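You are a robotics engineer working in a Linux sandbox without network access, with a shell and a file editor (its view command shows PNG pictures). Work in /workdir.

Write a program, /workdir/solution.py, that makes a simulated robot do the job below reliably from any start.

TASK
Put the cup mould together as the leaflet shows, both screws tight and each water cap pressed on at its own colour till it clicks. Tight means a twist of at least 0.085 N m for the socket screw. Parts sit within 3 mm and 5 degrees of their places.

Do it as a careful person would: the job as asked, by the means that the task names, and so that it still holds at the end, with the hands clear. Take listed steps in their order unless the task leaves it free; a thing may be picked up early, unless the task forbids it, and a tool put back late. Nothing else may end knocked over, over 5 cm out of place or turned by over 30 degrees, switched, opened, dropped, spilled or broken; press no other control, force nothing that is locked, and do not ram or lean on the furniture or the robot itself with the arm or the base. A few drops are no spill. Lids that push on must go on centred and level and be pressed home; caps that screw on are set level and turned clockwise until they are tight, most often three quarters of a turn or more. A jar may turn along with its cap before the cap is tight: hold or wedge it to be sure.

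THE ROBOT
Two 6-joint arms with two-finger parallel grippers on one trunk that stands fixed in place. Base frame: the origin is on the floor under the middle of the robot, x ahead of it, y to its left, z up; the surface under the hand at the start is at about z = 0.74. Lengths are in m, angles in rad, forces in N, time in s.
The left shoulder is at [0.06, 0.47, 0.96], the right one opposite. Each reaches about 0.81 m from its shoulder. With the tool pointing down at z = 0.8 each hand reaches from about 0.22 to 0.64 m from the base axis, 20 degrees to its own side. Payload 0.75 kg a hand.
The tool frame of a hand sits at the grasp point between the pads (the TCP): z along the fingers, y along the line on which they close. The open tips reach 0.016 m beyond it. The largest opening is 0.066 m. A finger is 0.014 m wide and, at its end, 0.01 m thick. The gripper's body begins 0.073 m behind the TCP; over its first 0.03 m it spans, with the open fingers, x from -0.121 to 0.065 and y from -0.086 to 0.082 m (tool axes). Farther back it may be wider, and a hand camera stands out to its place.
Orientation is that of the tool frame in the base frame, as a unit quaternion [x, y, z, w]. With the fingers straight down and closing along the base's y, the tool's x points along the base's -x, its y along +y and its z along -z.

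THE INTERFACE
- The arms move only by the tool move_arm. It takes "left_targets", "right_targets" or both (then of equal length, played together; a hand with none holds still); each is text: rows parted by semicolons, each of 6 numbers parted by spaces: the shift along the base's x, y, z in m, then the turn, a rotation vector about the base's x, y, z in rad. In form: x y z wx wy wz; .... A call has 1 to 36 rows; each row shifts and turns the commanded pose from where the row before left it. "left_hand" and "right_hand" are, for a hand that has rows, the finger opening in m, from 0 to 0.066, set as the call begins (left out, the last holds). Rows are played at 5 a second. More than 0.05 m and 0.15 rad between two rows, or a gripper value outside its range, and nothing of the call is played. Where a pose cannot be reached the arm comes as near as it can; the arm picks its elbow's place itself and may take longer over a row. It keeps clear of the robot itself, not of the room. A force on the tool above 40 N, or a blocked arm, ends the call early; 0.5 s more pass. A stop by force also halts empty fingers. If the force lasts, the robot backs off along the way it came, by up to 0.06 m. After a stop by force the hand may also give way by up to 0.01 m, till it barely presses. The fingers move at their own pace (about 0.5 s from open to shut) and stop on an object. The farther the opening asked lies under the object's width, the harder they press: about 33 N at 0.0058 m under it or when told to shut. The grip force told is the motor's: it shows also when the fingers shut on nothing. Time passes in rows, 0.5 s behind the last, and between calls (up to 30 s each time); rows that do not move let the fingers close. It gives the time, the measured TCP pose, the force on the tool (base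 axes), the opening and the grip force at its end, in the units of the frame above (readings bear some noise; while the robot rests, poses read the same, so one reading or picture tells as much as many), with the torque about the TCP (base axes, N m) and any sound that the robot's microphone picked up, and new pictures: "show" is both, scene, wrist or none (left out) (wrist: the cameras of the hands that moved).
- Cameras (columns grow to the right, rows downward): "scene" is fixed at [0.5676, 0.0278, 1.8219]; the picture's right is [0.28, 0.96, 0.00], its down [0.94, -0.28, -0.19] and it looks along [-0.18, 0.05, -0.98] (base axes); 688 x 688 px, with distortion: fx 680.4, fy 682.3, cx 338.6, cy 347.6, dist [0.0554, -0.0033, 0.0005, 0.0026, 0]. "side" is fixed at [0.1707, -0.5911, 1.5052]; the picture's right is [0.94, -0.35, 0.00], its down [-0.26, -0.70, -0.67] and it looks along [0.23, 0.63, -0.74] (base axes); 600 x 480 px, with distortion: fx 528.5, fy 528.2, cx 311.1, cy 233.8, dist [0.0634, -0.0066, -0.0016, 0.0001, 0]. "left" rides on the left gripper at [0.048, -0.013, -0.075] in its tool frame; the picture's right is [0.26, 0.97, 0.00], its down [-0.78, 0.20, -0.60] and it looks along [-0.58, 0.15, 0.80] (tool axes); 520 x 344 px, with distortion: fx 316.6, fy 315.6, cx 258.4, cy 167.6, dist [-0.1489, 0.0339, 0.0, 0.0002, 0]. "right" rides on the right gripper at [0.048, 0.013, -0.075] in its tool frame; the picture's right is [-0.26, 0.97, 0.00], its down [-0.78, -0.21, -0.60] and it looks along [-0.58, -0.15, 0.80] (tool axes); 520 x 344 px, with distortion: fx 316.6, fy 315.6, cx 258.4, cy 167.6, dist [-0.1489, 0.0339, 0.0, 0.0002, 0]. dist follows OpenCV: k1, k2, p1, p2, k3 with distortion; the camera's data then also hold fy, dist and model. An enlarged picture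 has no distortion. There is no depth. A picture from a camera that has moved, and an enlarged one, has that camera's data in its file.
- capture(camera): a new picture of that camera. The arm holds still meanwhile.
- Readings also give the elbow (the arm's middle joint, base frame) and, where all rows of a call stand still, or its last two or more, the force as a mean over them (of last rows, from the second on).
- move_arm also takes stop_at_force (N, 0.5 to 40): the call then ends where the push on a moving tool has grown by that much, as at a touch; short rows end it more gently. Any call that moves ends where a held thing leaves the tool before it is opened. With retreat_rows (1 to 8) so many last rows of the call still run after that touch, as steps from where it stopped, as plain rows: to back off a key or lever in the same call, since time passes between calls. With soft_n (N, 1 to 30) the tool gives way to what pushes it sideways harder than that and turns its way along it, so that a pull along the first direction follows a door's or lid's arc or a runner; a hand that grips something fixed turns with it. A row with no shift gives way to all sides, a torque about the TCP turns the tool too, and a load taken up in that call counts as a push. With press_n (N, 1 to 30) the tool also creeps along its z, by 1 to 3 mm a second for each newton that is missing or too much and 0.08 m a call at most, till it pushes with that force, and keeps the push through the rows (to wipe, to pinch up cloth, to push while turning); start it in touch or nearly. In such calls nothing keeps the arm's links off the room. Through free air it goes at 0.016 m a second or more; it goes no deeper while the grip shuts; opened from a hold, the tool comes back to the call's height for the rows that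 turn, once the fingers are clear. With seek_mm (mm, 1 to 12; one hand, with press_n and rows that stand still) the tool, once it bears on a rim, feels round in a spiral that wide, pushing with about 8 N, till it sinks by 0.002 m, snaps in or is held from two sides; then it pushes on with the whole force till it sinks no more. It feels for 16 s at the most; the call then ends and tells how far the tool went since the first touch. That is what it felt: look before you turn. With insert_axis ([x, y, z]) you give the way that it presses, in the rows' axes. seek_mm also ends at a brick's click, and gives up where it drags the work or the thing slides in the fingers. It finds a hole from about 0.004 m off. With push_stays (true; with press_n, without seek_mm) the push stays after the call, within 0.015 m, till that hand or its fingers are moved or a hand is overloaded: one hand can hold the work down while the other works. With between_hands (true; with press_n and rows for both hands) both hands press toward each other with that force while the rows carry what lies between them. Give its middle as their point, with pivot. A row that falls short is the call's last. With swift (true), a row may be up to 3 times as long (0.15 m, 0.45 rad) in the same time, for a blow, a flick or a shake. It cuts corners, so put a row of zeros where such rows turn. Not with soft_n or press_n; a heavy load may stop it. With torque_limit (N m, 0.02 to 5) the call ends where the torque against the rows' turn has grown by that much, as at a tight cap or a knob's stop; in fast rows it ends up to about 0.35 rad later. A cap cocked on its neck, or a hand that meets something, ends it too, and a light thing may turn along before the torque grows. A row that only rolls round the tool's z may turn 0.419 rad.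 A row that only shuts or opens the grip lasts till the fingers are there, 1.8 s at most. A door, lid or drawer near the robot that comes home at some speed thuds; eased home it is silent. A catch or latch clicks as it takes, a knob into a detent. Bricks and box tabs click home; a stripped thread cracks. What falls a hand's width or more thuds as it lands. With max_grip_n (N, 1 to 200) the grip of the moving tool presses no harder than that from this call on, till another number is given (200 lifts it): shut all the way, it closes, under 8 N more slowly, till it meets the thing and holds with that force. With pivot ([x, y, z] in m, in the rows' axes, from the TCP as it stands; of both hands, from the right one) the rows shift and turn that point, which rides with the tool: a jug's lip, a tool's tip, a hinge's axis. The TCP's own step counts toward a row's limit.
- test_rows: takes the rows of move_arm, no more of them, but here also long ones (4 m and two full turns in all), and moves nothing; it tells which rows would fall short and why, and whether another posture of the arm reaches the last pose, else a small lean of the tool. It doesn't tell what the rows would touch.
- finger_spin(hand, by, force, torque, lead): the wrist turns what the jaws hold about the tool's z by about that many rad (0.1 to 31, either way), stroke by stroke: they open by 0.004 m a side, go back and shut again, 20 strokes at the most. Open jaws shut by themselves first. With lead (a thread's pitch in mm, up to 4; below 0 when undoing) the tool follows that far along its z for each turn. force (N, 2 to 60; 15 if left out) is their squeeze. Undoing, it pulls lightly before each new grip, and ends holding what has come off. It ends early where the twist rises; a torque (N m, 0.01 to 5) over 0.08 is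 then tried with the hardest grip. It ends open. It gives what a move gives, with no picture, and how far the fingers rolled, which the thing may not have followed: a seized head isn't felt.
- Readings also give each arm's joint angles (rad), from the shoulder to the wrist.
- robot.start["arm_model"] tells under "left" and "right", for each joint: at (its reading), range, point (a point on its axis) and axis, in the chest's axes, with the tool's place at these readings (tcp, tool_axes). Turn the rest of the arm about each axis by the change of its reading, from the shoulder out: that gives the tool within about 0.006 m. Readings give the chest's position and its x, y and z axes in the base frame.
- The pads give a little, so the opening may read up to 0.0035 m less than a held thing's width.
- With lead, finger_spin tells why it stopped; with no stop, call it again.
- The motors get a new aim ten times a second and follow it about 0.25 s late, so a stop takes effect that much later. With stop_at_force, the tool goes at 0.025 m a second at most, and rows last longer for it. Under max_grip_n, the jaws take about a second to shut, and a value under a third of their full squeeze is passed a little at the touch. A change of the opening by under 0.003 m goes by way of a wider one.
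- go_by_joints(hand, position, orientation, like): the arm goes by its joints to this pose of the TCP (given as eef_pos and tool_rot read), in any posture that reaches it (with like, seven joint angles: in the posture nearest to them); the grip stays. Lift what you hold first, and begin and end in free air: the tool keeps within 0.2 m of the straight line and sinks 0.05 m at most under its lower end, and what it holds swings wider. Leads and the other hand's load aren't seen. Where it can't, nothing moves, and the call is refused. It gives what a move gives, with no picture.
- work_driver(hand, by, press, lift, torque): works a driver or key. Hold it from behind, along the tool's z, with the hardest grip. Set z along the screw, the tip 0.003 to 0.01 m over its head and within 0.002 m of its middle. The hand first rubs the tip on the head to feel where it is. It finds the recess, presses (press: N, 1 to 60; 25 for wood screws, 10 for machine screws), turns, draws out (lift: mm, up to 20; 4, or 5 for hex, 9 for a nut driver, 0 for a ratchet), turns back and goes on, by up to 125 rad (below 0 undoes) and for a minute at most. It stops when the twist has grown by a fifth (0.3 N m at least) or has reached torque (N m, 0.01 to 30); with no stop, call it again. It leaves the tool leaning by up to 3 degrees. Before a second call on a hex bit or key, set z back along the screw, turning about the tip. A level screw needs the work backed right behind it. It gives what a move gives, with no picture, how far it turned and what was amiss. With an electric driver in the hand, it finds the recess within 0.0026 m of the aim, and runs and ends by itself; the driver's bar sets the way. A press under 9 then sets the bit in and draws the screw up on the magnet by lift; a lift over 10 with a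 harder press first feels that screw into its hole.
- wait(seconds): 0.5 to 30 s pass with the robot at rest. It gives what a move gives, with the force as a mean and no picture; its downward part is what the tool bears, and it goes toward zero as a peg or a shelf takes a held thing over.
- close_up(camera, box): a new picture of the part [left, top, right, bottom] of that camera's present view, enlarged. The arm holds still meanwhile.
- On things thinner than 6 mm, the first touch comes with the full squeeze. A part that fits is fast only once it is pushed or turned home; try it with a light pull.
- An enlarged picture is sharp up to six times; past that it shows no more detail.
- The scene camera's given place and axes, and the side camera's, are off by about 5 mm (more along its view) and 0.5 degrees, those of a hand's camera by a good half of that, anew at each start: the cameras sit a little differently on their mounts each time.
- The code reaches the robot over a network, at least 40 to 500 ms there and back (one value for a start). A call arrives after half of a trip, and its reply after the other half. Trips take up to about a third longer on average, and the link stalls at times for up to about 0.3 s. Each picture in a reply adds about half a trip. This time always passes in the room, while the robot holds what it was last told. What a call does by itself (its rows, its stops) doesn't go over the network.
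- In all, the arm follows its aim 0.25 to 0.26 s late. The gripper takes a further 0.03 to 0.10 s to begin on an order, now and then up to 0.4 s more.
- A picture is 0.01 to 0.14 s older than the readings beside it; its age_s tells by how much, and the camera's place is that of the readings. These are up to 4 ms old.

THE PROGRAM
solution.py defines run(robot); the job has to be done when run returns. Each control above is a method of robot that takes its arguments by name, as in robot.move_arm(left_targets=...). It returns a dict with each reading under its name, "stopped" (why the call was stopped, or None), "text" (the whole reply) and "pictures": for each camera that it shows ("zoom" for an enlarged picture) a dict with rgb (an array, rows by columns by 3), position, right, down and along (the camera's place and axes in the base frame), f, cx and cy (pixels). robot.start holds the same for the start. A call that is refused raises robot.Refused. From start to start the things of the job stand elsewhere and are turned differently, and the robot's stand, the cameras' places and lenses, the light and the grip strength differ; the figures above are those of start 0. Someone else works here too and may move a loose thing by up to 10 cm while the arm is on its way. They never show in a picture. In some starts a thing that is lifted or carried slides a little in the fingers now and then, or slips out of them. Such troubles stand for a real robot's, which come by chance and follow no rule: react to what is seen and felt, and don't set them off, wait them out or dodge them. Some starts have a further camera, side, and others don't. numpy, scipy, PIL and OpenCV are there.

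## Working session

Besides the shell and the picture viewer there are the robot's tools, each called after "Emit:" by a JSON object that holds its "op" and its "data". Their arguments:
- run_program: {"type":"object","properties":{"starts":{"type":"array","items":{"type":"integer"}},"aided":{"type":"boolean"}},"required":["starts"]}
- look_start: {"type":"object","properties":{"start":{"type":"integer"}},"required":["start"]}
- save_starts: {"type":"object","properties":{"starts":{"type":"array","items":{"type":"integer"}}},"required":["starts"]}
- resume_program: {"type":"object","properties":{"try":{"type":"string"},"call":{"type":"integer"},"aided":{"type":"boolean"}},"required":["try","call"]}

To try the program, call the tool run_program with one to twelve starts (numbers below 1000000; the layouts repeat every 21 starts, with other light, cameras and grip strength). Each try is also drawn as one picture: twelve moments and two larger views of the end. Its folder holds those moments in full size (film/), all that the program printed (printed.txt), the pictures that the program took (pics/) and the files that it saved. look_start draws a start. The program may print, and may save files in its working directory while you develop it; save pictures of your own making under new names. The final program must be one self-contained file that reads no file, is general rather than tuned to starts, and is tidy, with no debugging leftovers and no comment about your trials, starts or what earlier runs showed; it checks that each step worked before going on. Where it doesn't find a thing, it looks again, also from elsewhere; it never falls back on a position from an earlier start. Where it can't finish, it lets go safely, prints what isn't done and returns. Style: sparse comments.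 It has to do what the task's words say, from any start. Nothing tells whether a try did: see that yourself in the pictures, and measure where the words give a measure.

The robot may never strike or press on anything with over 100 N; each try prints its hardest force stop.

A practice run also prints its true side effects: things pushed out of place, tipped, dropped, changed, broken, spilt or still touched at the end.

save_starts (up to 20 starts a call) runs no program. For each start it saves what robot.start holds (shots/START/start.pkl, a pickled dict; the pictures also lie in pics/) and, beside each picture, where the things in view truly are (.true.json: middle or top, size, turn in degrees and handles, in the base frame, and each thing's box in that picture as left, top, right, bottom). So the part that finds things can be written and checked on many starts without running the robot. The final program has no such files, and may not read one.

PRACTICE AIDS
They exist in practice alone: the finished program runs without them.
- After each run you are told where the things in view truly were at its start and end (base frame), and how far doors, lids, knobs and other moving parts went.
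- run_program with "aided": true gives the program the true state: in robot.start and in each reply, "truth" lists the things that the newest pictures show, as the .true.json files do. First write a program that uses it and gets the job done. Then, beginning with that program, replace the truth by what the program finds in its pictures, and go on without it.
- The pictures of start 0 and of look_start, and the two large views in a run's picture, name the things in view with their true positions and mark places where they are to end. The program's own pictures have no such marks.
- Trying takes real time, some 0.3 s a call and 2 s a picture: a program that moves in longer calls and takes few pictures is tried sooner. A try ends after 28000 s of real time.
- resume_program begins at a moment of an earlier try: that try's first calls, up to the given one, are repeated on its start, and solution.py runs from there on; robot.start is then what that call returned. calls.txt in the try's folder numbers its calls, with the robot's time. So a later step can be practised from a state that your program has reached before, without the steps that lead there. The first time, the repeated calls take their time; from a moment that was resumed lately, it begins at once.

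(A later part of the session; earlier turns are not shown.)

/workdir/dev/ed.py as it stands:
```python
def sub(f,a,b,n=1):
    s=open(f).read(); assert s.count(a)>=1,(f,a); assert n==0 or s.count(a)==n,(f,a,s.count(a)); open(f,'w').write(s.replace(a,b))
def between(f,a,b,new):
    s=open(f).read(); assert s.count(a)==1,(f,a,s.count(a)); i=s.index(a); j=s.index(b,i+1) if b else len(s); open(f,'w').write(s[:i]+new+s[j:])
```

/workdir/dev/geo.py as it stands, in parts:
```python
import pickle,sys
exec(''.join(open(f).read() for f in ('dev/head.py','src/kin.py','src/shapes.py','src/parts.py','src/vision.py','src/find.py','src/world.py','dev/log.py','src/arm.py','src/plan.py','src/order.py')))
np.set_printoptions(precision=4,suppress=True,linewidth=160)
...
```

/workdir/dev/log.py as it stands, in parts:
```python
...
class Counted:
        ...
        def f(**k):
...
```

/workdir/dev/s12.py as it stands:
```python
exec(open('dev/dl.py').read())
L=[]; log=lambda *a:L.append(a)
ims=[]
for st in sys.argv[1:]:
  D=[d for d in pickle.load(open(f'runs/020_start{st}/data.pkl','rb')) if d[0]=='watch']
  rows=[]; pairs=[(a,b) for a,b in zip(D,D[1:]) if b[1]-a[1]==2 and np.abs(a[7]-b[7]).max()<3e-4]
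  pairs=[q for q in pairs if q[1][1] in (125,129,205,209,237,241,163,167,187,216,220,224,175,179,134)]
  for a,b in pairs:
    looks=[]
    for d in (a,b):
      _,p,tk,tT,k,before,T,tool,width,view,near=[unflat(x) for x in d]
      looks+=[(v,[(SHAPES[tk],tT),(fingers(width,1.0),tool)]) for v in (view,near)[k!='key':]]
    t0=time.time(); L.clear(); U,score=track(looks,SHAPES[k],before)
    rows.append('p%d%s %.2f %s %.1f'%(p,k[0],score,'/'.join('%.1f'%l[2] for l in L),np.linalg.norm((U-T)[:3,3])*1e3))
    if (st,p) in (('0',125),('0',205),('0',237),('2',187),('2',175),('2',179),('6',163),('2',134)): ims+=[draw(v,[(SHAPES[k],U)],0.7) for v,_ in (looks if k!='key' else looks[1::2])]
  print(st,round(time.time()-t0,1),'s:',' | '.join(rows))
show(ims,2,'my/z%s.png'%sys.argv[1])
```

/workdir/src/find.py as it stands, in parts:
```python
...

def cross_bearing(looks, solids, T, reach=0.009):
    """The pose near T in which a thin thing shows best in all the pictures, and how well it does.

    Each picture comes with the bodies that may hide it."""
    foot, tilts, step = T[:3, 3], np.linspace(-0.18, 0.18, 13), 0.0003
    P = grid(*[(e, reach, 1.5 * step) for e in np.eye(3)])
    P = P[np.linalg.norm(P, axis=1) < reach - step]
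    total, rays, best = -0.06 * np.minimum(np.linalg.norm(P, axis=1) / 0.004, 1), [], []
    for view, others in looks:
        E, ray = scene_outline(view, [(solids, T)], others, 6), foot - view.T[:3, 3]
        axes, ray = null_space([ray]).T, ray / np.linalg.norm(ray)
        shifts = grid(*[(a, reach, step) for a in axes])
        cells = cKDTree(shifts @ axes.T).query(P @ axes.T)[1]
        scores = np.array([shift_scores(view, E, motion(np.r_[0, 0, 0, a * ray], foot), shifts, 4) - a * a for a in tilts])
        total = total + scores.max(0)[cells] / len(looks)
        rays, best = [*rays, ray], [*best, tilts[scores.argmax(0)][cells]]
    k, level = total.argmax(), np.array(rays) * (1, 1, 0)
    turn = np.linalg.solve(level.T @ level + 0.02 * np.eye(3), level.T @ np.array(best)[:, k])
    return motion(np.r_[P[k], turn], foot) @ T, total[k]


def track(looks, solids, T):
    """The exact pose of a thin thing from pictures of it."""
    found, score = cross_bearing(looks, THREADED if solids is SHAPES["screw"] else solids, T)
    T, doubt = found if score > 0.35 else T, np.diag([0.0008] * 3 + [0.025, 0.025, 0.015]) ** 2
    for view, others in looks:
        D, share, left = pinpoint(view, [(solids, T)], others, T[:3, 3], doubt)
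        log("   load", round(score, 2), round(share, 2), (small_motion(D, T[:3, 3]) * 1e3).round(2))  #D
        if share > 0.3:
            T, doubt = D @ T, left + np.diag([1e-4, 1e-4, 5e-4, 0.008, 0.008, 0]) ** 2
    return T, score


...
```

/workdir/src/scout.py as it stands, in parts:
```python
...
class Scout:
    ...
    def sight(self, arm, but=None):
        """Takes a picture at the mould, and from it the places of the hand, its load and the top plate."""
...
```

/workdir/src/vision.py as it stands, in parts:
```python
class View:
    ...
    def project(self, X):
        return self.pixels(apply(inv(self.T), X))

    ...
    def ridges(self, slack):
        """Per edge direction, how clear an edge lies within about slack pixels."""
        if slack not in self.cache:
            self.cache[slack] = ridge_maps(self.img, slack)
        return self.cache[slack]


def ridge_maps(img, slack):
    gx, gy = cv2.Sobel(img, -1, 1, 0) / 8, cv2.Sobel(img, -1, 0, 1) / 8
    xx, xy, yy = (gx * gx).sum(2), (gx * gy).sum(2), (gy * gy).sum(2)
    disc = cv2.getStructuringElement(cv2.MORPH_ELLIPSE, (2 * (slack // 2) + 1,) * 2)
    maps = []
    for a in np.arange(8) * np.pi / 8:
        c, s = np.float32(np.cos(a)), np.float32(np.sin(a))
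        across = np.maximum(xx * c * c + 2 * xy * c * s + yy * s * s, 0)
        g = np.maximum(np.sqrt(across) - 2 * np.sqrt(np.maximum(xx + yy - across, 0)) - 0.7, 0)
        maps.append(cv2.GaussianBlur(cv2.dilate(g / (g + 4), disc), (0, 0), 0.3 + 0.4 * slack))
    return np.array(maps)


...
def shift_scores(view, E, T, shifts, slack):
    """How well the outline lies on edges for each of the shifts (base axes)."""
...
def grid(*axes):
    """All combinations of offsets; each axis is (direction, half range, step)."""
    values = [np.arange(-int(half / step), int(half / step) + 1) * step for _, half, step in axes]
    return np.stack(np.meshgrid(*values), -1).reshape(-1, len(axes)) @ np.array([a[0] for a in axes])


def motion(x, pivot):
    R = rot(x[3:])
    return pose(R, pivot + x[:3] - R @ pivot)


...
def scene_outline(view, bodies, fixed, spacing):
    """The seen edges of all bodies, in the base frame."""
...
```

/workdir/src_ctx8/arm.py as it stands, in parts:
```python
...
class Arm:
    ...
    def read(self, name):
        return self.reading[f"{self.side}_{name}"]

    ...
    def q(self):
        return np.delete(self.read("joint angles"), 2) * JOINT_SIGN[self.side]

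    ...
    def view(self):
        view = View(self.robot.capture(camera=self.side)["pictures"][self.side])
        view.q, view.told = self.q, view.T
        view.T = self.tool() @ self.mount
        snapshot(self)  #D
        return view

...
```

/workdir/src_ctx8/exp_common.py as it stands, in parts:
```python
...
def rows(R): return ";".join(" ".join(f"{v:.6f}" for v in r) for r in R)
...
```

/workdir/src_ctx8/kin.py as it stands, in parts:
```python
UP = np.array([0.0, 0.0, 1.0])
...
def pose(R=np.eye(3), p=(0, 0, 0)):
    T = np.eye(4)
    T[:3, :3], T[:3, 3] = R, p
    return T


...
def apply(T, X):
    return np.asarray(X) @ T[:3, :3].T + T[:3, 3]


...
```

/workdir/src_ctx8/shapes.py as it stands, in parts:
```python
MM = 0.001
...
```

View /workdir/my/z.png

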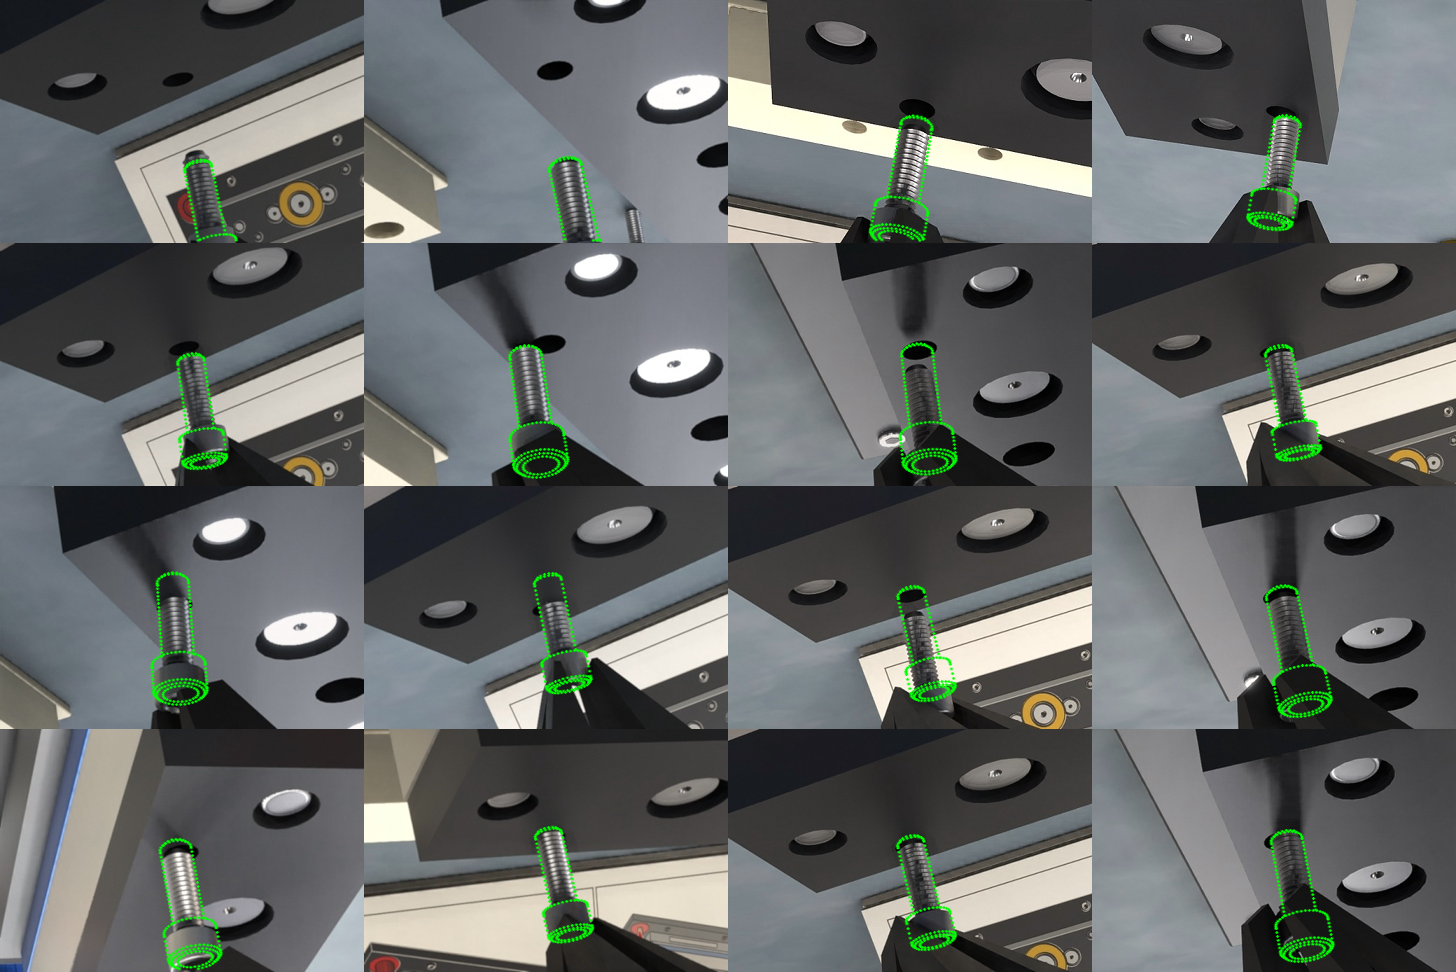

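```bash
cd /workdir; export OMP_NUM_THREADS=1 OPENBLAS_NUM_THREADS=1; cat > dev/e1.py <<'E'
exec(open('dev/ed.py').read())
between('src/find.py','def cross_bearing(','def track(','''def bearings(view, solids, T, others, P):
    """For each of the shifts P, how well a thin thing shows at best, and at which turn about the line of sight."""
    foot, tilts, step = T[:3, 3], np.linspace(-0.18, 0.18, 13), 0.0003
    ray = (foot - view.T[:3, 3]) / np.linalg.norm(foot - view.T[:3, 3])
    axes = null_space([ray])
    cells, index = np.unique((P @ axes / step).round() @ (1, 1j), return_inverse=True)
    E, shifts = scene_outline(view, [(solids, T)], others, 6), step * np.c_[cells.real, cells.imag] @ axes.T
    scores = np.array([shift_scores(view, E, motion(np.r_[0, 0, 0, a * ray], foot), shifts, 4) - a * a for a in tilts])
    return scores.max(0)[index], tilts[scores.argmax(0)][index], ray * (1, 1, 0)


def cross_bearing(looks, solids, T):
    """The pose near T in which a thin thing shows best in all the pictures, and how well it does.

    Each picture comes with the bodies that may hide it."""
    P, found = grid((X, 0.008, 0.0004), (Y, 0.008, 0.0004), (UP, 0.00101, 0.0005)), []
    for rise in np.arange(-3, 4) * 0.0025:
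        scores, tilts, rays = map(np.array, zip(*(bearings(view, solids, pose(p=rise * UP) @ T, others, P) for view, others in looks)))
        total = scores.mean(0) - np.minimum(10 * np.hypot(*P[:, :2].T), 0.04) - np.minimum(15 * np.abs(P[:, 2] + rise), 0.05)
        k = total.argmax()
        found.append((total[k], np.r_[P[k] + rise * UP, np.linalg.solve(rays.T @ rays + 0.02 * np.eye(3), rays.T @ tilts[:, k])]))
    score, x = max(found, key=first)
    return motion(x, T[:3, 3]) @ T, score


''')
sub('src/find.py','''    found, score = cross_bearing(''','''    for view, others in looks:
        view.discount(view.project(scene_outline(view, others, [], 2)[:, :3]), 4)
    found, score = cross_bearing(''')
sub('src/vision.py','''

def ridge_maps(''','''
    def discount(self, uv, slack):
        """Takes the edges at these pixels, which belong to other things, as saying nothing."""
        known = np.zeros((self.h, self.w), np.uint8)
        known[tuple(uv.round().astype(int).T[::-1])] = 1
        self.cache[slack] = np.minimum(self.ridges(slack), 1 - 0.7 * cv2.dilate(known, np.ones((2 * slack + 1,) * 2)))


def ridge_maps(''')
sub('dev/s12.py',"  pairs=[q for q in pairs if q[1][1] in (125,129,205,209,237,241,163,167,187,216,220,224,175,179,134)]\n","  if st=='0': pairs=pairs[:3]+pairs[21:]\n")
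sub('dev/s12.py',"rows.append('p%d%s %.2f %s %.1f'%(p,k[0],score,'/'.join('%.1f'%l[2] for l in L),np.linalg.norm((U-T)[:3,3])*1e3))",
 "H=apply(tT,[(57*MM,17*MM,.014),(-57*MM,-17*MM,.014)]); m=H[np.linalg.norm(H-U[:3,3],axis=1).argmin()]\n    if k=='screw': rows.append('%d %.2f r%.1f z%.1f(%.1f)'%(p,score,np.hypot(*(U[:2,3]-m[:2]))*1e3,(U[2,3]-m[2])*1e3,(T[2,3]-m[2])*1e3))")
E
python3 dev/e1.py; python3 dev/s12.py 0 6 & python3 dev/s12.py 2 10 > my/a.txt; wait; cat my/a.txt; python3 -c "
import cv2,numpy as np
cv2.imwrite('my/z.png',cv2.resize(np.hstack([cv2.imread('my/z0.png'),cv2.imread('my/z2.png')]),None,fx=.8,fy=.8,interpolation=cv2.INTER_AREA))"
```

```text
0 8.5 s: 125 0.53 r1.4 z18.7(16.6) | 129 0.44 r2.3 z5.6(4.1) | 133 0.43 r4.1 z4.8(2.6) | 209 0.43 r5.0 z0.9(3.0) | 213 0.42 r5.5 z0.2(1.8) | 217 0.45 r6.2 z0.6(0.1) | 221 0.46 r6.4 z0.4(1.8) | 233 0.43 r2.5 z2.1(4.5) | 237 0.41 r1.3 z-6.4(-5.0) | 241 0.42 r4.0 z1.2(3.2) | 245 0.48 r2.9 z1.2(1.7) | 249 0.46 r2.6 z-0.3(1.5) | 253 0.45 r2.4 z1.2(1.7) | 257 0.35 r2.3 z-7.2(-7.1) | 261 0.41 r1.4 z-8.7(-5.0) | 270 0.48 r1.2 z19.8(18.2) | 274 0.48 r2.8 z6.9(0.3) | 278 0.54 r2.3 z0.6(0.6) | 282 0.53 r2.2 z-0.3(0.8) | 286 0.49 r1.6 z-7.7(-6.3) | 295 0.50 r2.7 z7.0(8.0) | 299 0.50 r1.2 z-2.8(-2.5) | 308 0.47 r3.0 z4.8(6.0) | 312 0.50 r1.2 z2.8(0.1) | 316 0.50 r0.7 z-4.4(-3.2)
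6 5.7 s: 129 0.46 r1.5 z16.6(14.6) | 133 0.51 r2.7 z0.3(0.3) | 137 0.47 r1.5 z-3.9(-2.1) | 146 0.44 r1.7 z15.8(13.6) | 150 0.41 r2.1 z-4.7(-4.2) | 159 0.47 r1.5 z3.6(4.5) | 163 0.46 r1.3 z-1.9(-1.1) | 167 0.48 r1.0 z-2.2(-1.2) | 171 0.52 r1.4 z-2.5(-1.7)
2 8.1 s: 130 0.51 r3.4 z6.4(6.8) | 134 0.55 r2.3 z6.2(-1.0) | 138 0.56 r1.2 z2.3(1.7) | 142 0.55 r2.2 z5.6(0.9) | 146 0.57 r1.2 z-0.7(-0.5) | 150 0.60 r2.7 z0.8(0.3) | 154 0.57 r1.3 z0.1(-0.5) | 158 0.57 r1.4 z-0.4(-0.2) | 162 0.58 r0.7 z-3.7(-3.4) | 171 0.44 r4.1 z4.2(3.7) | 175 0.45 r1.6 z5.5(-0.4) | 179 0.49 r0.7 z5.4(-0.8) | 183 0.47 r1.3 z5.3(-0.9) | 187 0.46 r1.0 z-1.4(-1.2) | 191 0.50 r1.9 z4.9(-0.0) | 195 0.50 r2.3 z0.6(0.4) | 199 0.50 r1.6 z-0.1(0.9) | 203 0.43 r1.4 z-7.2(-5.8) | 212 0.65 r2.5 z8.1(8.3) | 216 0.47 r5.8 z-14.8(-16.8) | 220 0.21 r4.3 z-10.1(-10.0) | 224 0.12 r3.1 z-5.2(-5.2) | 228 0.25 r2.4 z-8.3(-8.3) | 232 0.13 r0.5 z-1.4(-2.4)
10 6.5 s: 131 0.55 r2.0 z5.3(6.1) | 135 0.53 r0.9 z0.9(-1.8) | 144 0.63 r2.5 z8.5(8.5) | 148 0.64 r1.4 z3.5(2.7) | 152 0.62 r1.2 z0.1(-0.1) | 156 0.55 r1.0 z0.7(-1.5) | 160 0.58 r1.1 z-1.9(-1.9)Traceback (most recent call last):
  File "<string>", line 3, in <module>
    cv2.imwrite('my/z.png',cv2.resize(np.hstack([cv2.imread('my/z0.png'),cv2.imread('my/z2.png')]),None,fx=.8,fy=.8,interpolation=cv2.INTER_AREA))
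                                      ~~~~~~~~~^^^^^^^^^^^^^^^^^^^^^^^^^^^^^^^^^^^^^^^^^^^^^^^^^^^
    return _nx.concatenate(arrs, 1, dtype=dtype, casting=casting)
           ~~~~~~~~~~~~~~~^^^^^^^^^^^^^^^^^^^^^^^^^^^^^^^^^^^^^^^
ValueError: all the input array dimensions except for the concatenation axis must match exactly, but along dimension 0, the array at index 0 has size 729 and the array at index 1 has size 972
```

View /workdir/my/z.png

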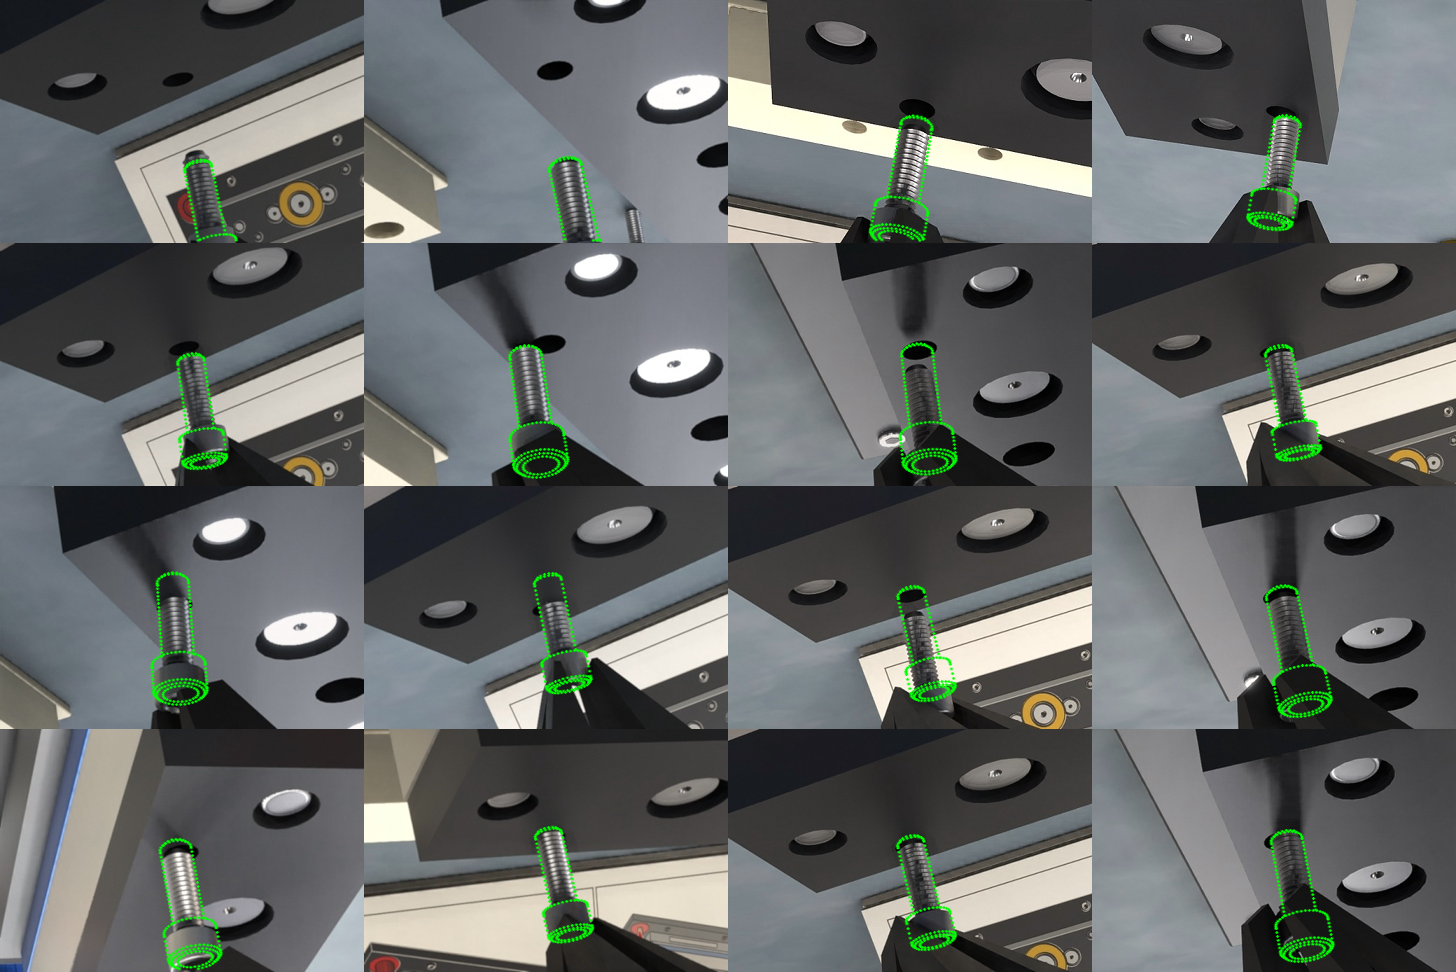

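```bash
cd /workdir; wc -l src/*.py dev/*.py | tail -50; cat src/fitter.py
```

```text
    22 dev/k1.py
    30 dev/k2.py
    30 dev/k3.py
    11 dev/k4.py
    10 dev/k5.py
     7 dev/k6.py
    13 dev/k7.py
    23 dev/k8.py
    16 dev/kin0.py
     6 dev/l1.py
    11 dev/l2.py
    24 dev/l3.py
    30 dev/l4.py
    42 dev/log.py
    10 dev/m1.py
    72 dev/m2.py
     9 dev/m3.py
    27 dev/m4.py
     9 dev/m5.py
     9 dev/m6.py
    17 dev/m7.py
    16 dev/main.py
    30 dev/meas.py
    69 dev/mock.py
    25 dev/p1.py
     9 dev/p2.py
    14 dev/p3.py
     7 dev/p4.py
    11 dev/plot.py
    14 dev/s1.py
     7 dev/s10.py
    15 dev/s11.py
    18 dev/s12.py
     6 dev/s2.py
    35 dev/s3.py
    14 dev/s4.py
     9 dev/s5.py
     9 dev/s6.py
    26 dev/s7.py
     8 dev/s8.py
    13 dev/s9.py
    12 dev/sheet.py
    22 dev/sn.py
    21 dev/top.py
    30 dev/x_full.py
    74 dev/x_key1.py
    77 dev/x_nip.py
   104 dev/x_slip.py
    73 dev/x_tight.py
  4392 total


PECKS = 24
COARSE = np.array([0.002, 0.002, 0.001, 0.03, 0.03, 0.03])
SNUG = np.array([0.001, 0.001, 0.0008, 0.02, 0.02, 0.03])
FINE = np.array([0.0005, 0.0005, 0.0015, 0.012, 0.012, 0.05])


class Fitter(Scout):
    """Takes things up and puts them in their places."""

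    wanted = None

    def take(self, thing, plan):
        arm, kind, hold, stance = plan.arm, thing.kind, plan.hold, plan.take
        turn, giver = stance.turn, self.other(arm)

        def part():
            return thing.T @ turn

        self.travel(arm, arm.way_up(backed(part() @ hold.tool, LOOK_BACK), 0, stance.back - LOOK_BACK), stance.opening)
        arm.opening, arm.retreat = stance.opening, (0, stance.back - LOOK_BACK)
        self.look_at(arm, thing)
        arm.line(backed(part() @ hold.tool, 0.02), 0.012)
        arm.retreat = (0, stance.back - 0.02)
        self.look_at(arm, thing, 6)
        tool = part() @ hold.tool
        arm.retreat = (0, stance.back)
        arm.line(backed(tool, 0.003), 0.005)
        n = arm.settle(tool, apply(tool, PINCH), COARSE if hold.width > 0.015 and stance.cost < 5 else SNUG)
        log("   at grasp", n, (small_motion(arm.tool() @ inv(tool), apply(tool, PINCH)) * 1e3).round(1))  #D
        arm.relax(0)
        log("   gripped", arm.width, arm.read("gripper_force"), (small_motion(arm.tool() @ inv(tool), apply(tool, PINCH)) * 1e3).round(1))  #D
        if not -0.0045 < arm.width - hold.width < 0.002:
            raise Trouble(f"the fingers missed the {kind}")
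        grip = pose(inv(hold.tool)[:3, :3], (inv(arm.tool()) @ part())[:3, 3] * (1, 0, 1))
        arm.load, arm.hold, arm.grip, arm.retreat, arm.shown = thing, hold, grip, stance.way, 1.0
        arm.first_grip = grip  #D
        if giver.load is thing:
            self.let_go(giver, stance, arm.held())
            self.withdraw(giver)
        self.withdraw(arm)
        log("   lifted", arm.width, arm.read("contact_force"))  #D
        arm.check_grip(arm.view())

    def withdraw(self, arm):
        """Leaves by the way that was planned, gently at first."""
        way = arm.way_up(arm.tool(), *arm.retreat)
        if len(way) > 1:
            gentle = [T for A, B in zip(way, way[1:3]) for T in straight(A, B, 0.005)]
            arm.go(gentle + way[3:], free=False)
        arm.retreat = (0, 0)

    def off(self, arm, goal):  #D
        x = small_motion(inv(goal) @ arm.held(), np.zeros(3))  #D
        return np.r_[x[:3] * 1e3, np.degrees(x[3:])].round(2)  #D

    def let_go(self, arm, stance, T):
        arm.load.T, arm.load, arm.retreat = T, None, (0, stance.back)
        arm.relax()
        arm.set_fingers(stance.opening)
        arm.line(backed(arm.tool(), 0.04), 0.008, free=False)
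        arm.retreat = (0, stance.back - 0.04)

    def stand(self, arm, stance, spot):
        """Sets the part down on the table."""
        thing, T = arm.load, spot @ stance.turn

        def height():
            return (arm.held() - T)[2, 3]

        def look():
            view = arm.view()
            arm.check_grip(view)
            arm.locate(view, self.world.bodies(thing, self.world.one("leaflet")), [thing.body], doubt=0.001)

        self.travel(arm, arm.way_up(raised(T, 0.016) @ inv(arm.grip)))
        look()
        for _ in range(4):
            arm.settle(raised(T, 0.004) @ inv(arm.grip), T[:3, 3], np.array([0.003, 0.003, 0.0015, 0.012, 0.012, 0.05]))
            T[:2, 3] = arm.held()[:2, 3]
            for _ in range(4):
                if height() > 0.0004:
                    arm.line(raised(arm.tool(), -0.0003 - height()), 0.002, free=False)
                    log("   lowered", self.off(arm, T), arm.read("contact_force"))  #D
            look()
            log("   standing", self.off(arm, T))  #D
            if height() < 0.002 and (thing.fallen or arm.held()[2, 2] > np.cos(0.04)):
                break
        x = small_motion(arm.held() @ inv(T), T[:3, 3]) * (1, 1, 0, 0, 0, 1)
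        self.let_go(arm, stance, motion(x, T[:3, 3]) @ T)
        self.look_at(arm, thing)
        self.withdraw(arm)

    def aim_at(self, arm, mouth, slack, tries=4):
        """Holds the load over the mouth, on the line along which the shoulder will lower it."""
        point = mouth[:3, 3]
        for height in (0.003, None):
            height = height or max(arm.held()[2, 3] - point[2], 0.001)
            arm.settle(pose(p=height * arm.slant(point)) @ mouth @ inv(arm.grip), point, slack, tries)
        log("   ready", self.off(arm, mouth), (((arm.held()[:3, 3] - point) - arm.slant(point) * (arm.held()[2, 3] - point[2]))[:2] * 1e3).round(2))  #D

    def lower(self, arm, seat):
        """Lowers the load toward its seat for as long as it goes."""
        before = np.inf
        while 0.001 < (arm.held() - seat)[2, 3] < before - 0.003:
            before = (arm.held() - seat)[2, 3]
            arm.line(raised(seat, max(before - 0.011, 0)) @ inv(arm.grip), 0.003, free=False)
            log("   down", self.off(arm, seat), arm.read("contact_force"))  #D

    def peck(self, arm, target, mouth, then):
        """Sets the tip of a thin thing on the mouth of its hole again and again, till it sinks in.

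        The other hand watches, keeping clear of the poses that the thing is then to take."""
        point, slack, doubt = mouth[:3, 3], FINE * (0.8, 0.8, 0.7, 1.5, 1.5, 0.6), [0.0008] * 3 + [0.012] * 3
        arm.line(raised(mouth, 0.009) @ inv(arm.grip), 0.005)
        posts = self.posts(arm, point, [T @ inv(arm.grip) for T in then])
        self.watch(arm, target, point, posts, [0.003, 0.003, 0.002, 0.03, 0.03, 0.02])
        log("   hovering", self.off(arm, mouth))  #D
        for attempt in range(PECKS):
            self.aim_at(arm, mouth, slack)
            arm.dip(point, arm.held()[2, 3] - point[2] + 0.003)
            log("   dipped", self.off(arm, mouth), arm.read("contact_force"))  #D
            self.watch(arm, target, point, posts, doubt)
            x, y, z = arm.held()[:3, 3] - point
            log("   pecked", self.off(arm, mouth))  #D
            if z < -0.0016 and np.hypot(x, y) < 0.002:
                log("NOTE pecks", arm.load.kind, target.kind, attempt + 1)  #D
                return
            for _ in range(3):
                if arm.held()[2, 3] < point[2] + 0.0012:
                    arm.dip(point, arm.held()[2, 3] - point[2] - 0.003)
        raise Trouble(f"the {arm.load.kind} does not go into its hole")

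    def fit(self, arm, stance, goal):
        """Puts the part into the mould: it is rubbed round the rim till it sinks, and then pressed home."""
        thing, base = arm.load, self.world.one("base")
        step, plate, cap = STEPS[STAGE[thing.kind]], thing.kind in PLATES, "cap" in thing.kind
        rim = (step.rim - step.foot) * MM
        host = base if plate or cap else self.world.top()
        half_turns = round((yaw_of(host.T) - yaw_of(base.T)) / np.pi)
        level = upright(yaw_of(base.T) + np.pi * half_turns, [*base.T[:2, 3], host.T[2, 3]])
        place = inv(level) @ goal @ stance.turn
        slack = FINE * (1, 1, 1, 1, 1, 0.12) * 1.5 if plate else FINE
        clicks = arm.clicks

        def seat(height=0.0):
            return raised(host.T @ place, height)

        def off():
            return (arm.held() - seat())[:3, 3]

        def height():
            return off()[2] + 0.05 * plate * abs(arm.held()[2, 0])

        def rub_in():
            anew = True
            for attempt in range(12):
                if anew:
                    arm.line(seat(rim + 0.005) @ inv(arm.grip), 0.005, free=attempt == 0)
                    self.sight(arm)
                    log("   hover", self.off(arm, seat()))  #D
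                    self.aim_at(arm, seat(rim), slack, 3)
                    arm.dip(seat(rim)[:3, 3], off()[2] - rim + 0.0005)
                    log("   touch", self.off(arm, seat()), arm.read("contact_force"))  #D
                arm.rub(arm.held()[:3, 3], 6 + attempt % 3, 0.001 + 0.0004 * min(attempt, 6), -off() * (1, 1, 0))
                log("   rubbed", self.off(arm, seat()), arm.read("contact_force"))  #D
                self.sight(arm)
                log("   now at", self.off(arm, seat()))  #D
                if height() < rim - 0.004 and np.hypot(*off()[:2]) < 0.007:
                    log("NOTE slow fit", thing.kind, attempt) if attempt > 2 else 0  #D
                    return
                anew = attempt % 3 == 2 or arm.held()[2, 2] < np.cos(0.035)
            raise Trouble(f"the {thing.kind} does not go in")

        def press_home():
            for push in (6, 10, 14, 18, 22, 26) if cap else (6, 9, 12):
                self.lower(arm, seat())
                arm.rub(arm.held()[:3, 3], push, 0.00017 * min(push - 6, 6), -off() * (1, 1, 0) * (push > 6))
                log("   pressed", push, self.off(arm, seat()), arm.read("contact_force"))  #D
                self.sight(arm)
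                log("   sits", self.off(arm, seat()))  #D
                if arm.clicks > clicks if cap else height() < 0.0015 + 0.0001 * (push - 6):
                    return True
                if cap and push > 6 and height() > 0.0035:
                    break
            return False

        self.travel(arm, arm.way_up(seat(max(stance.way[0], rim + 0.014)) @ inv(arm.grip)))
        self.sight(arm)
        arm.retreat, home = (stance.way[0], 0), False
        try:
            if thing.kind == "screw":
                self.peck(arm, host, seat(rim), [seat()])
                self.lower(arm, seat(0.001))
                self.park(self.other(arm))
            else:
                for _ in range(5 if cap else 1):
                    if not home:
                        rub_in()
                        home = press_home()
        except Trouble:
            if not arm.lost_load():
                raise
        self.let_go(arm, stance, arm.held())
        self.confirm(arm, thing, seat(), home)
        self.withdraw(arm)

    def confirm(self, arm, thing, seat, pressed):
        """Checks in a picture that the part which was let go sits in its place."""
        view = self.sight(arm, thing)
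        others, fits = [*self.world.bodies(thing), arm.own_fingers()], []
        for T in (seat,) if pressed else (seat, raised(seat, (thing.T - seat)[2, 3]), thing.T):
            D, share, _ = align(view, [(thing.solids, T)], others, T[:3, 3], [0.0005, 0.0005, 0.004, 0.01, 0.01, 0.005],
                                (12, 8, 6, 4, 3, 2, 2))
            fits.append((share, D @ T))
        share, T = max(fits, key=first)
        log("   placed", thing.kind, pressed, round(share, 2), (small_motion(T @ inv(seat), seat[:3, 3]) * 1e3).round(1))  #D
        if share < (0.3 if pressed else 0.42):
            raise Trouble(f"the {thing.kind} is not in its place")
        thing.placed = pressed or "cap" not in thing.kind and np.linalg.norm((T - seat)[:3, 3]) < 0.0022
        thing.T, self.wanted = seat if thing.placed else T, None
        if not thing.placed:
            raise Trouble(f"the {thing.kind} does not go home")
```

```bash
cd /workdir; cat src/scout.py
```

```text
PARKING = (0.92, 1.5, -1.4)
ROUGH = np.array([0.001, 0.001, 0.001, 1e-4, 1e-4, 1e-4])


def cloud(arm, poses):
    """Points on the hand and its load, in all these poses."""
    P = [hand_points(arm.side, OPEN, 20)]
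    if arm.load:
        P += [apply(arm.grip, s.skin[::4]) for s in arm.load.solids]
    return apply_each(np.array(poses), np.vstack(P)).reshape(-1, 3)


class Scout:
    """Moves both arms about the table, and looks with them."""

    def __init__(self, robot):
        self.robot = robot
        self.world = World(robot)
        self.arms = [Arm(robot, side) for side in ("left", "right")]
        self.out = list(self.arms)

    def other(self, arm):
        return self.arms[1 - self.arms.index(arm)]

    def clearance(self, arm, poses):
        P, other = cloud(arm, poses), self.other(arm)
        beside = cKDTree(cloud(other, [other.tool()])).query(P)[0].min() - 0.015
        return min(gap(P, self.world.bodies(arm.load)).min(), beside)

    def route(self, arm, T):
        """A way up to travelling height and across to T that is within reach and clear of things."""
        up = arm.way_up(arm.tool())
        a, b = arm.polar(up[-1]), arm.polar(T)
        choices = [[]] + [[np.r_[c[0], r, c[2:]] for c in (a, b)] for r in (0.5, 0.43, 0.36)]
        choices += [[np.r_[(a[0] + b[0]) / 2, 0.3, a[2], (a[3] + b[3]) / 2, 0]]]
        choices += [[np.r_[c[0], r, c[2] + rise, c[3], 0] for c in (a, b)] for r, rise in ((0.4, 0), (0.27, 0.03))]
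        least = min(0.012, self.clearance(arm, [up[-1], T]) - 0.002)
        for via in choices:
            across = np.array(arm.sweep(a, *via, b))
            if arm.reaches(across[:-1]).all() and self.clearance(arm, across) > least:
                return up[1:] + list(across[:-1]) + [T]
            log("   barred", a.round(2), b.round(2), arm.reaches(across[:-1]).mean().round(2), arm.joints(across)[:, 4].min().round(2), round(self.clearance(arm, across), 3), round(least, 3))  #D
        raise Trouble(f"no way for the {arm.side} arm")

    def travel(self, arm, way, opening=None):
        """Goes to the upper end of the way, and down it."""
        other = self.other(arm)
        if other in self.out and not other.load:
            self.park(other)
        self.out = [arm] + [other] * (other in self.out)
        arm.go(self.route(arm, way[-1]) + way[-2::-1], opening)

    def park(self, arm, bearing=PARKING[0]):
        arm.go(self.route(arm, arm.folded(bearing)))
        self.out = [a for a in self.out if a is not arm] + [arm] * (bearing < 0)

    def clear_view(self):
        """Parks each arm where it hides least of the table from the scene camera."""
        eye = np.array(self.robot.start["pictures"]["scene"]["position"])
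        for arm in sorted(self.arms, key=lambda a: a not in self.out):
            bearing = min(PARKING, key=lambda b: arm.shadow(arm.folded(b), eye) + 0.02 * PARKING.index(b))
            if arm in self.out or bearing != PARKING[0]:
                self.park(arm, bearing)

    def lookout(self, arm, point, turn, lean, distance=None):
        """A pose at travelling height from which the hand's camera looks at the point, or as near as it gets."""
        bearing = np.arctan2(*(point - SHOULDER[arm.side])[1::-1])
        R = tool_rot(bearing + turn, lean)
        eye, along = R @ arm.mount[:3, 3], R @ rot((0, 0.1, 0)) @ arm.mount[:3, 2]
        distance = distance or np.hypot(*along[:2]) * (point[2] - TRAVEL - eye[2]) / along[2]
        return arm.ascent(pose(R, [*(point - eye)[:2] - distance * along[:2] / np.hypot(*along[:2]), TRAVEL]), 0)[0]

    def calibrate(self, arm):
        world, views = self.world, []
        centre = world.one("base").middle
        own = min((t.middle for t in world.things if t.loose), key=lambda p: abs(p[1] - 0.8 * SHOULDER[arm.side][1]))
        for point, turn, lean in ((own, 0, 0), (centre, 0, 0.05), (centre, 0.7, 0.15), (centre, -0.7, 0.15), (centre, 0, 0.4)):
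            T = self.lookout(arm, point, turn, lean)
            if arm.reaches(T):
                self.travel(arm, [T], OPEN)
                views.append(arm.view())
        arm.calibrate_mount(views)
        bodies = world.bodies(world.one("leaflet"))
        shares = [arm.locate(view, bodies, doubt=0.0003) for view in views[1:] + views[:1]]
        if sum(share > 0.55 for share in shares) < 2:
            raise Trouble(f"the {arm.side} hand's camera does not find the mould")
        for view in views:
            view.T = arm.tool(view.q) @ arm.mount
            world.look_with_hand(view, arm.own_fingers(view.q))

    def look_round(self, point, turn=0.0):
        """Looks at what stands round the point with a hand's camera."""
        options = []
        for arm, lean in product(self.arms, (0.3, 0.5, 0.7, 0.9)):
            T = self.lookout(arm, point, turn, lean)
            if arm.reaches(T) and self.clearance(arm, [T]) > 0.02:
                x, y, z = apply(inv(T @ arm.mount), point)
                options.append((np.hypot(x / z, y / z + 0.1) + 0.2 * lean + 0.2 * (arm not in self.out), arm, T))
        if options:
            _, arm, T = min(options, key=first)
            self.travel(arm, [T], OPEN)
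            view = arm.view()
            arm.locate(view, self.world.bodies(self.world.one("leaflet")), doubt=0.001)
            self.world.look_with_hand(view, arm.own_fingers())

    def search(self, places=()):
        """Looks for the missing parts: at the likely places, then from the scene camera, then all over the table."""
        for turn, place in product((0, 0.8, -0.8), places):
            if self.world.missing():
                self.look_round(np.r_[place[:2], TABLE], turn)
        if places and self.world.missing():
            self.clear_view()
            self.world.look_again("scene")
        for k, y in enumerate(np.arange(-0.45, 0.5, 0.18)):
            for x in (0.33, 0.5, 0.65)[::(-1) ** k]:
                if self.world.missing():
                    self.look_round(np.array([x, y, TABLE]))

    def look_at(self, arm, thing, reach=9):
        """Sets a standing part's place right from the hand's picture."""
        world, view = self.world, arm.view()
        others = world.bodies(thing, world.one("leaflet"))
        arm.locate(view, [*others, thing.body], doubt=0.001)
        others += [arm.own_fingers(), self.other(arm).own_fingers()]
        T = slide(view, thing.solids, thing.T, others, reach, 0.004 if self.other(arm).load is thing else 1e-6)
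        score = match(view, thing.solids, T, others)[0]
        log("   seen", thing.kind, round(score, 2), ((T - thing.T)[:3, 3] * 1e3).round(1))  #D
        if score < 0.36:
            world.not_there.append(Thing(thing.kind, thing.T))
            raise Trouble(f"the {thing.kind} is not where it was")
        thing.T = T

    def sight(self, arm, but=None):
        """Takes a picture at the mould, and from it the places of the hand, its load and the top plate."""
        view, things = arm.view(), self.world.things
        if arm.load:
            arm.check_grip(view)
        fixed = [t for t in things if t is not but and (t.placed or t.kind in ("base", "rack", "holder"))]
        hiding = [t.body for t in things if t.kind != "leaflet" and t not in fixed]
        arm.locate(view, [t.body for t in fixed], [*hiding, self.other(arm).own_fingers()])
        top = self.world.top()
        if top.loose and top is not but:
            others = [*self.world.bodies(top), arm.own_fingers()]
            D, seen, _ = align(view, [top.body], others, top.T[:3, 3], [4e-4, 4e-4, 1e-6, 1e-6, 1e-6, 0.002], (3, 2, 2))
            if seen > 0.6:
                top.T = D @ top.T
            log("   top", round(seen, 2), ((top.T - self.world.one("base").T)[:2, 3] * 1e3).round(2))  #D
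        return view

    def vantages(self, arm, point, poses):
        """The poses, clear of the other hand in these poses, from which the point shows; each with its line of sight."""
        other = self.other(arm)
        taken, bodies = cKDTree(cloud(other, poses)), self.world.bodies(other.load)
        for turn, lean, distance in product(np.linspace(-1.2, 1.2, 9), (0.2, 0.45, 0.7, 0.9), (0.15, 0.22, 0.28, 0.34, 0.42)):
            T = self.lookout(arm, point, turn, lean, distance)
            eye, P = (T @ arm.mount)[:3, 3], cloud(arm, [T])
            x, y, z = apply(inv(T @ arm.mount), point)
            if abs(x) < 0.25 * z and -0.4 * z < y < 0.15 * z and strain(arm, T) < 5 and taken.query(P)[0].min() > 0.04:
                hiding = [*bodies, other.own_fingers(), (fingers(OPEN, 3.0), T)]
                if gap(P, bodies).min() > 0.02 and not hidden(point + np.outer((0.002, 0.015), UP), eye, hiding).any():
                    yield T, point - eye

    def posts(self, arm, point, poses):
        """Two vantages from which the other hand, between them, sees best where something is."""
        found = [(T, (np.eye(3) - np.outer(ray, ray) / (ray @ ray)) / (ray @ ray))
                 for T, ray in self.vantages(self.other(arm), point, [*poses, *arm.way_up(arm.tool(), *arm.retreat)])]
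        pairs = [(np.trace(np.linalg.inv(a + b + 0.1 * np.eye(3))), [A, B]) for (A, a), (B, b) in combinations(found, 2)]
        log("   posts", len(found), [((T @ self.other(arm).mount)[:3, 3] - point).round(2) for T in min(pairs, key=first)[1]] if pairs else "")  #D
        return min(pairs, key=first)[1] if pairs else [T for T, _ in found]

    def watch(self, arm, target, point, posts):
        """Measures, with the other hand's camera, how the load stands to the target at the point."""
        helper, thing, world, looks = self.other(arm), arm.load, self.world, []
        arm.feel_load()
        thing.T = arm.held()
        for post in posts:
            if np.linalg.norm((helper.tool() - post)[:3, 3]) > 0.01:
                self.travel(helper, [post], OPEN)
            view, hands = helper.view(), [arm.own_fingers(), helper.own_fingers()]
            helper.locate(view, world.bodies(thing, world.one("leaflet")), [thing.body, *hands], 0.0005)
            near = helper.enlarge(view, (point + thing.T[:3, 3]) / 2 + 0.01 * UP, 0.065)
            D, seen, _ = pinpoint(near, [target.body], [*world.bodies(target), *hands], point, np.diag(ROUGH) ** 2)
            log("   target", round(seen, 2), (small_motion(D, point)[:3] * 1e3).round(2))  #D
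            if seen > 0.3:
                view.T, near.T = inv(D) @ view.T, inv(D) @ near.T
            looks += [(picture, [*world.bodies(thing), *hands]) for picture in (view, near)[thing.kind != "key":]]
            keep("watch", CALLS[3], target.kind, target.T.copy(), thing.kind, thing.T.copy(), None, arm.own_fingers()[1], arm.width, view, near)  #D
        if looks:
            thing.T = track(looks, *thing.body)[0]
        arm.grip = inv(arm.tool()) @ thing.T
        posts.reverse()
```

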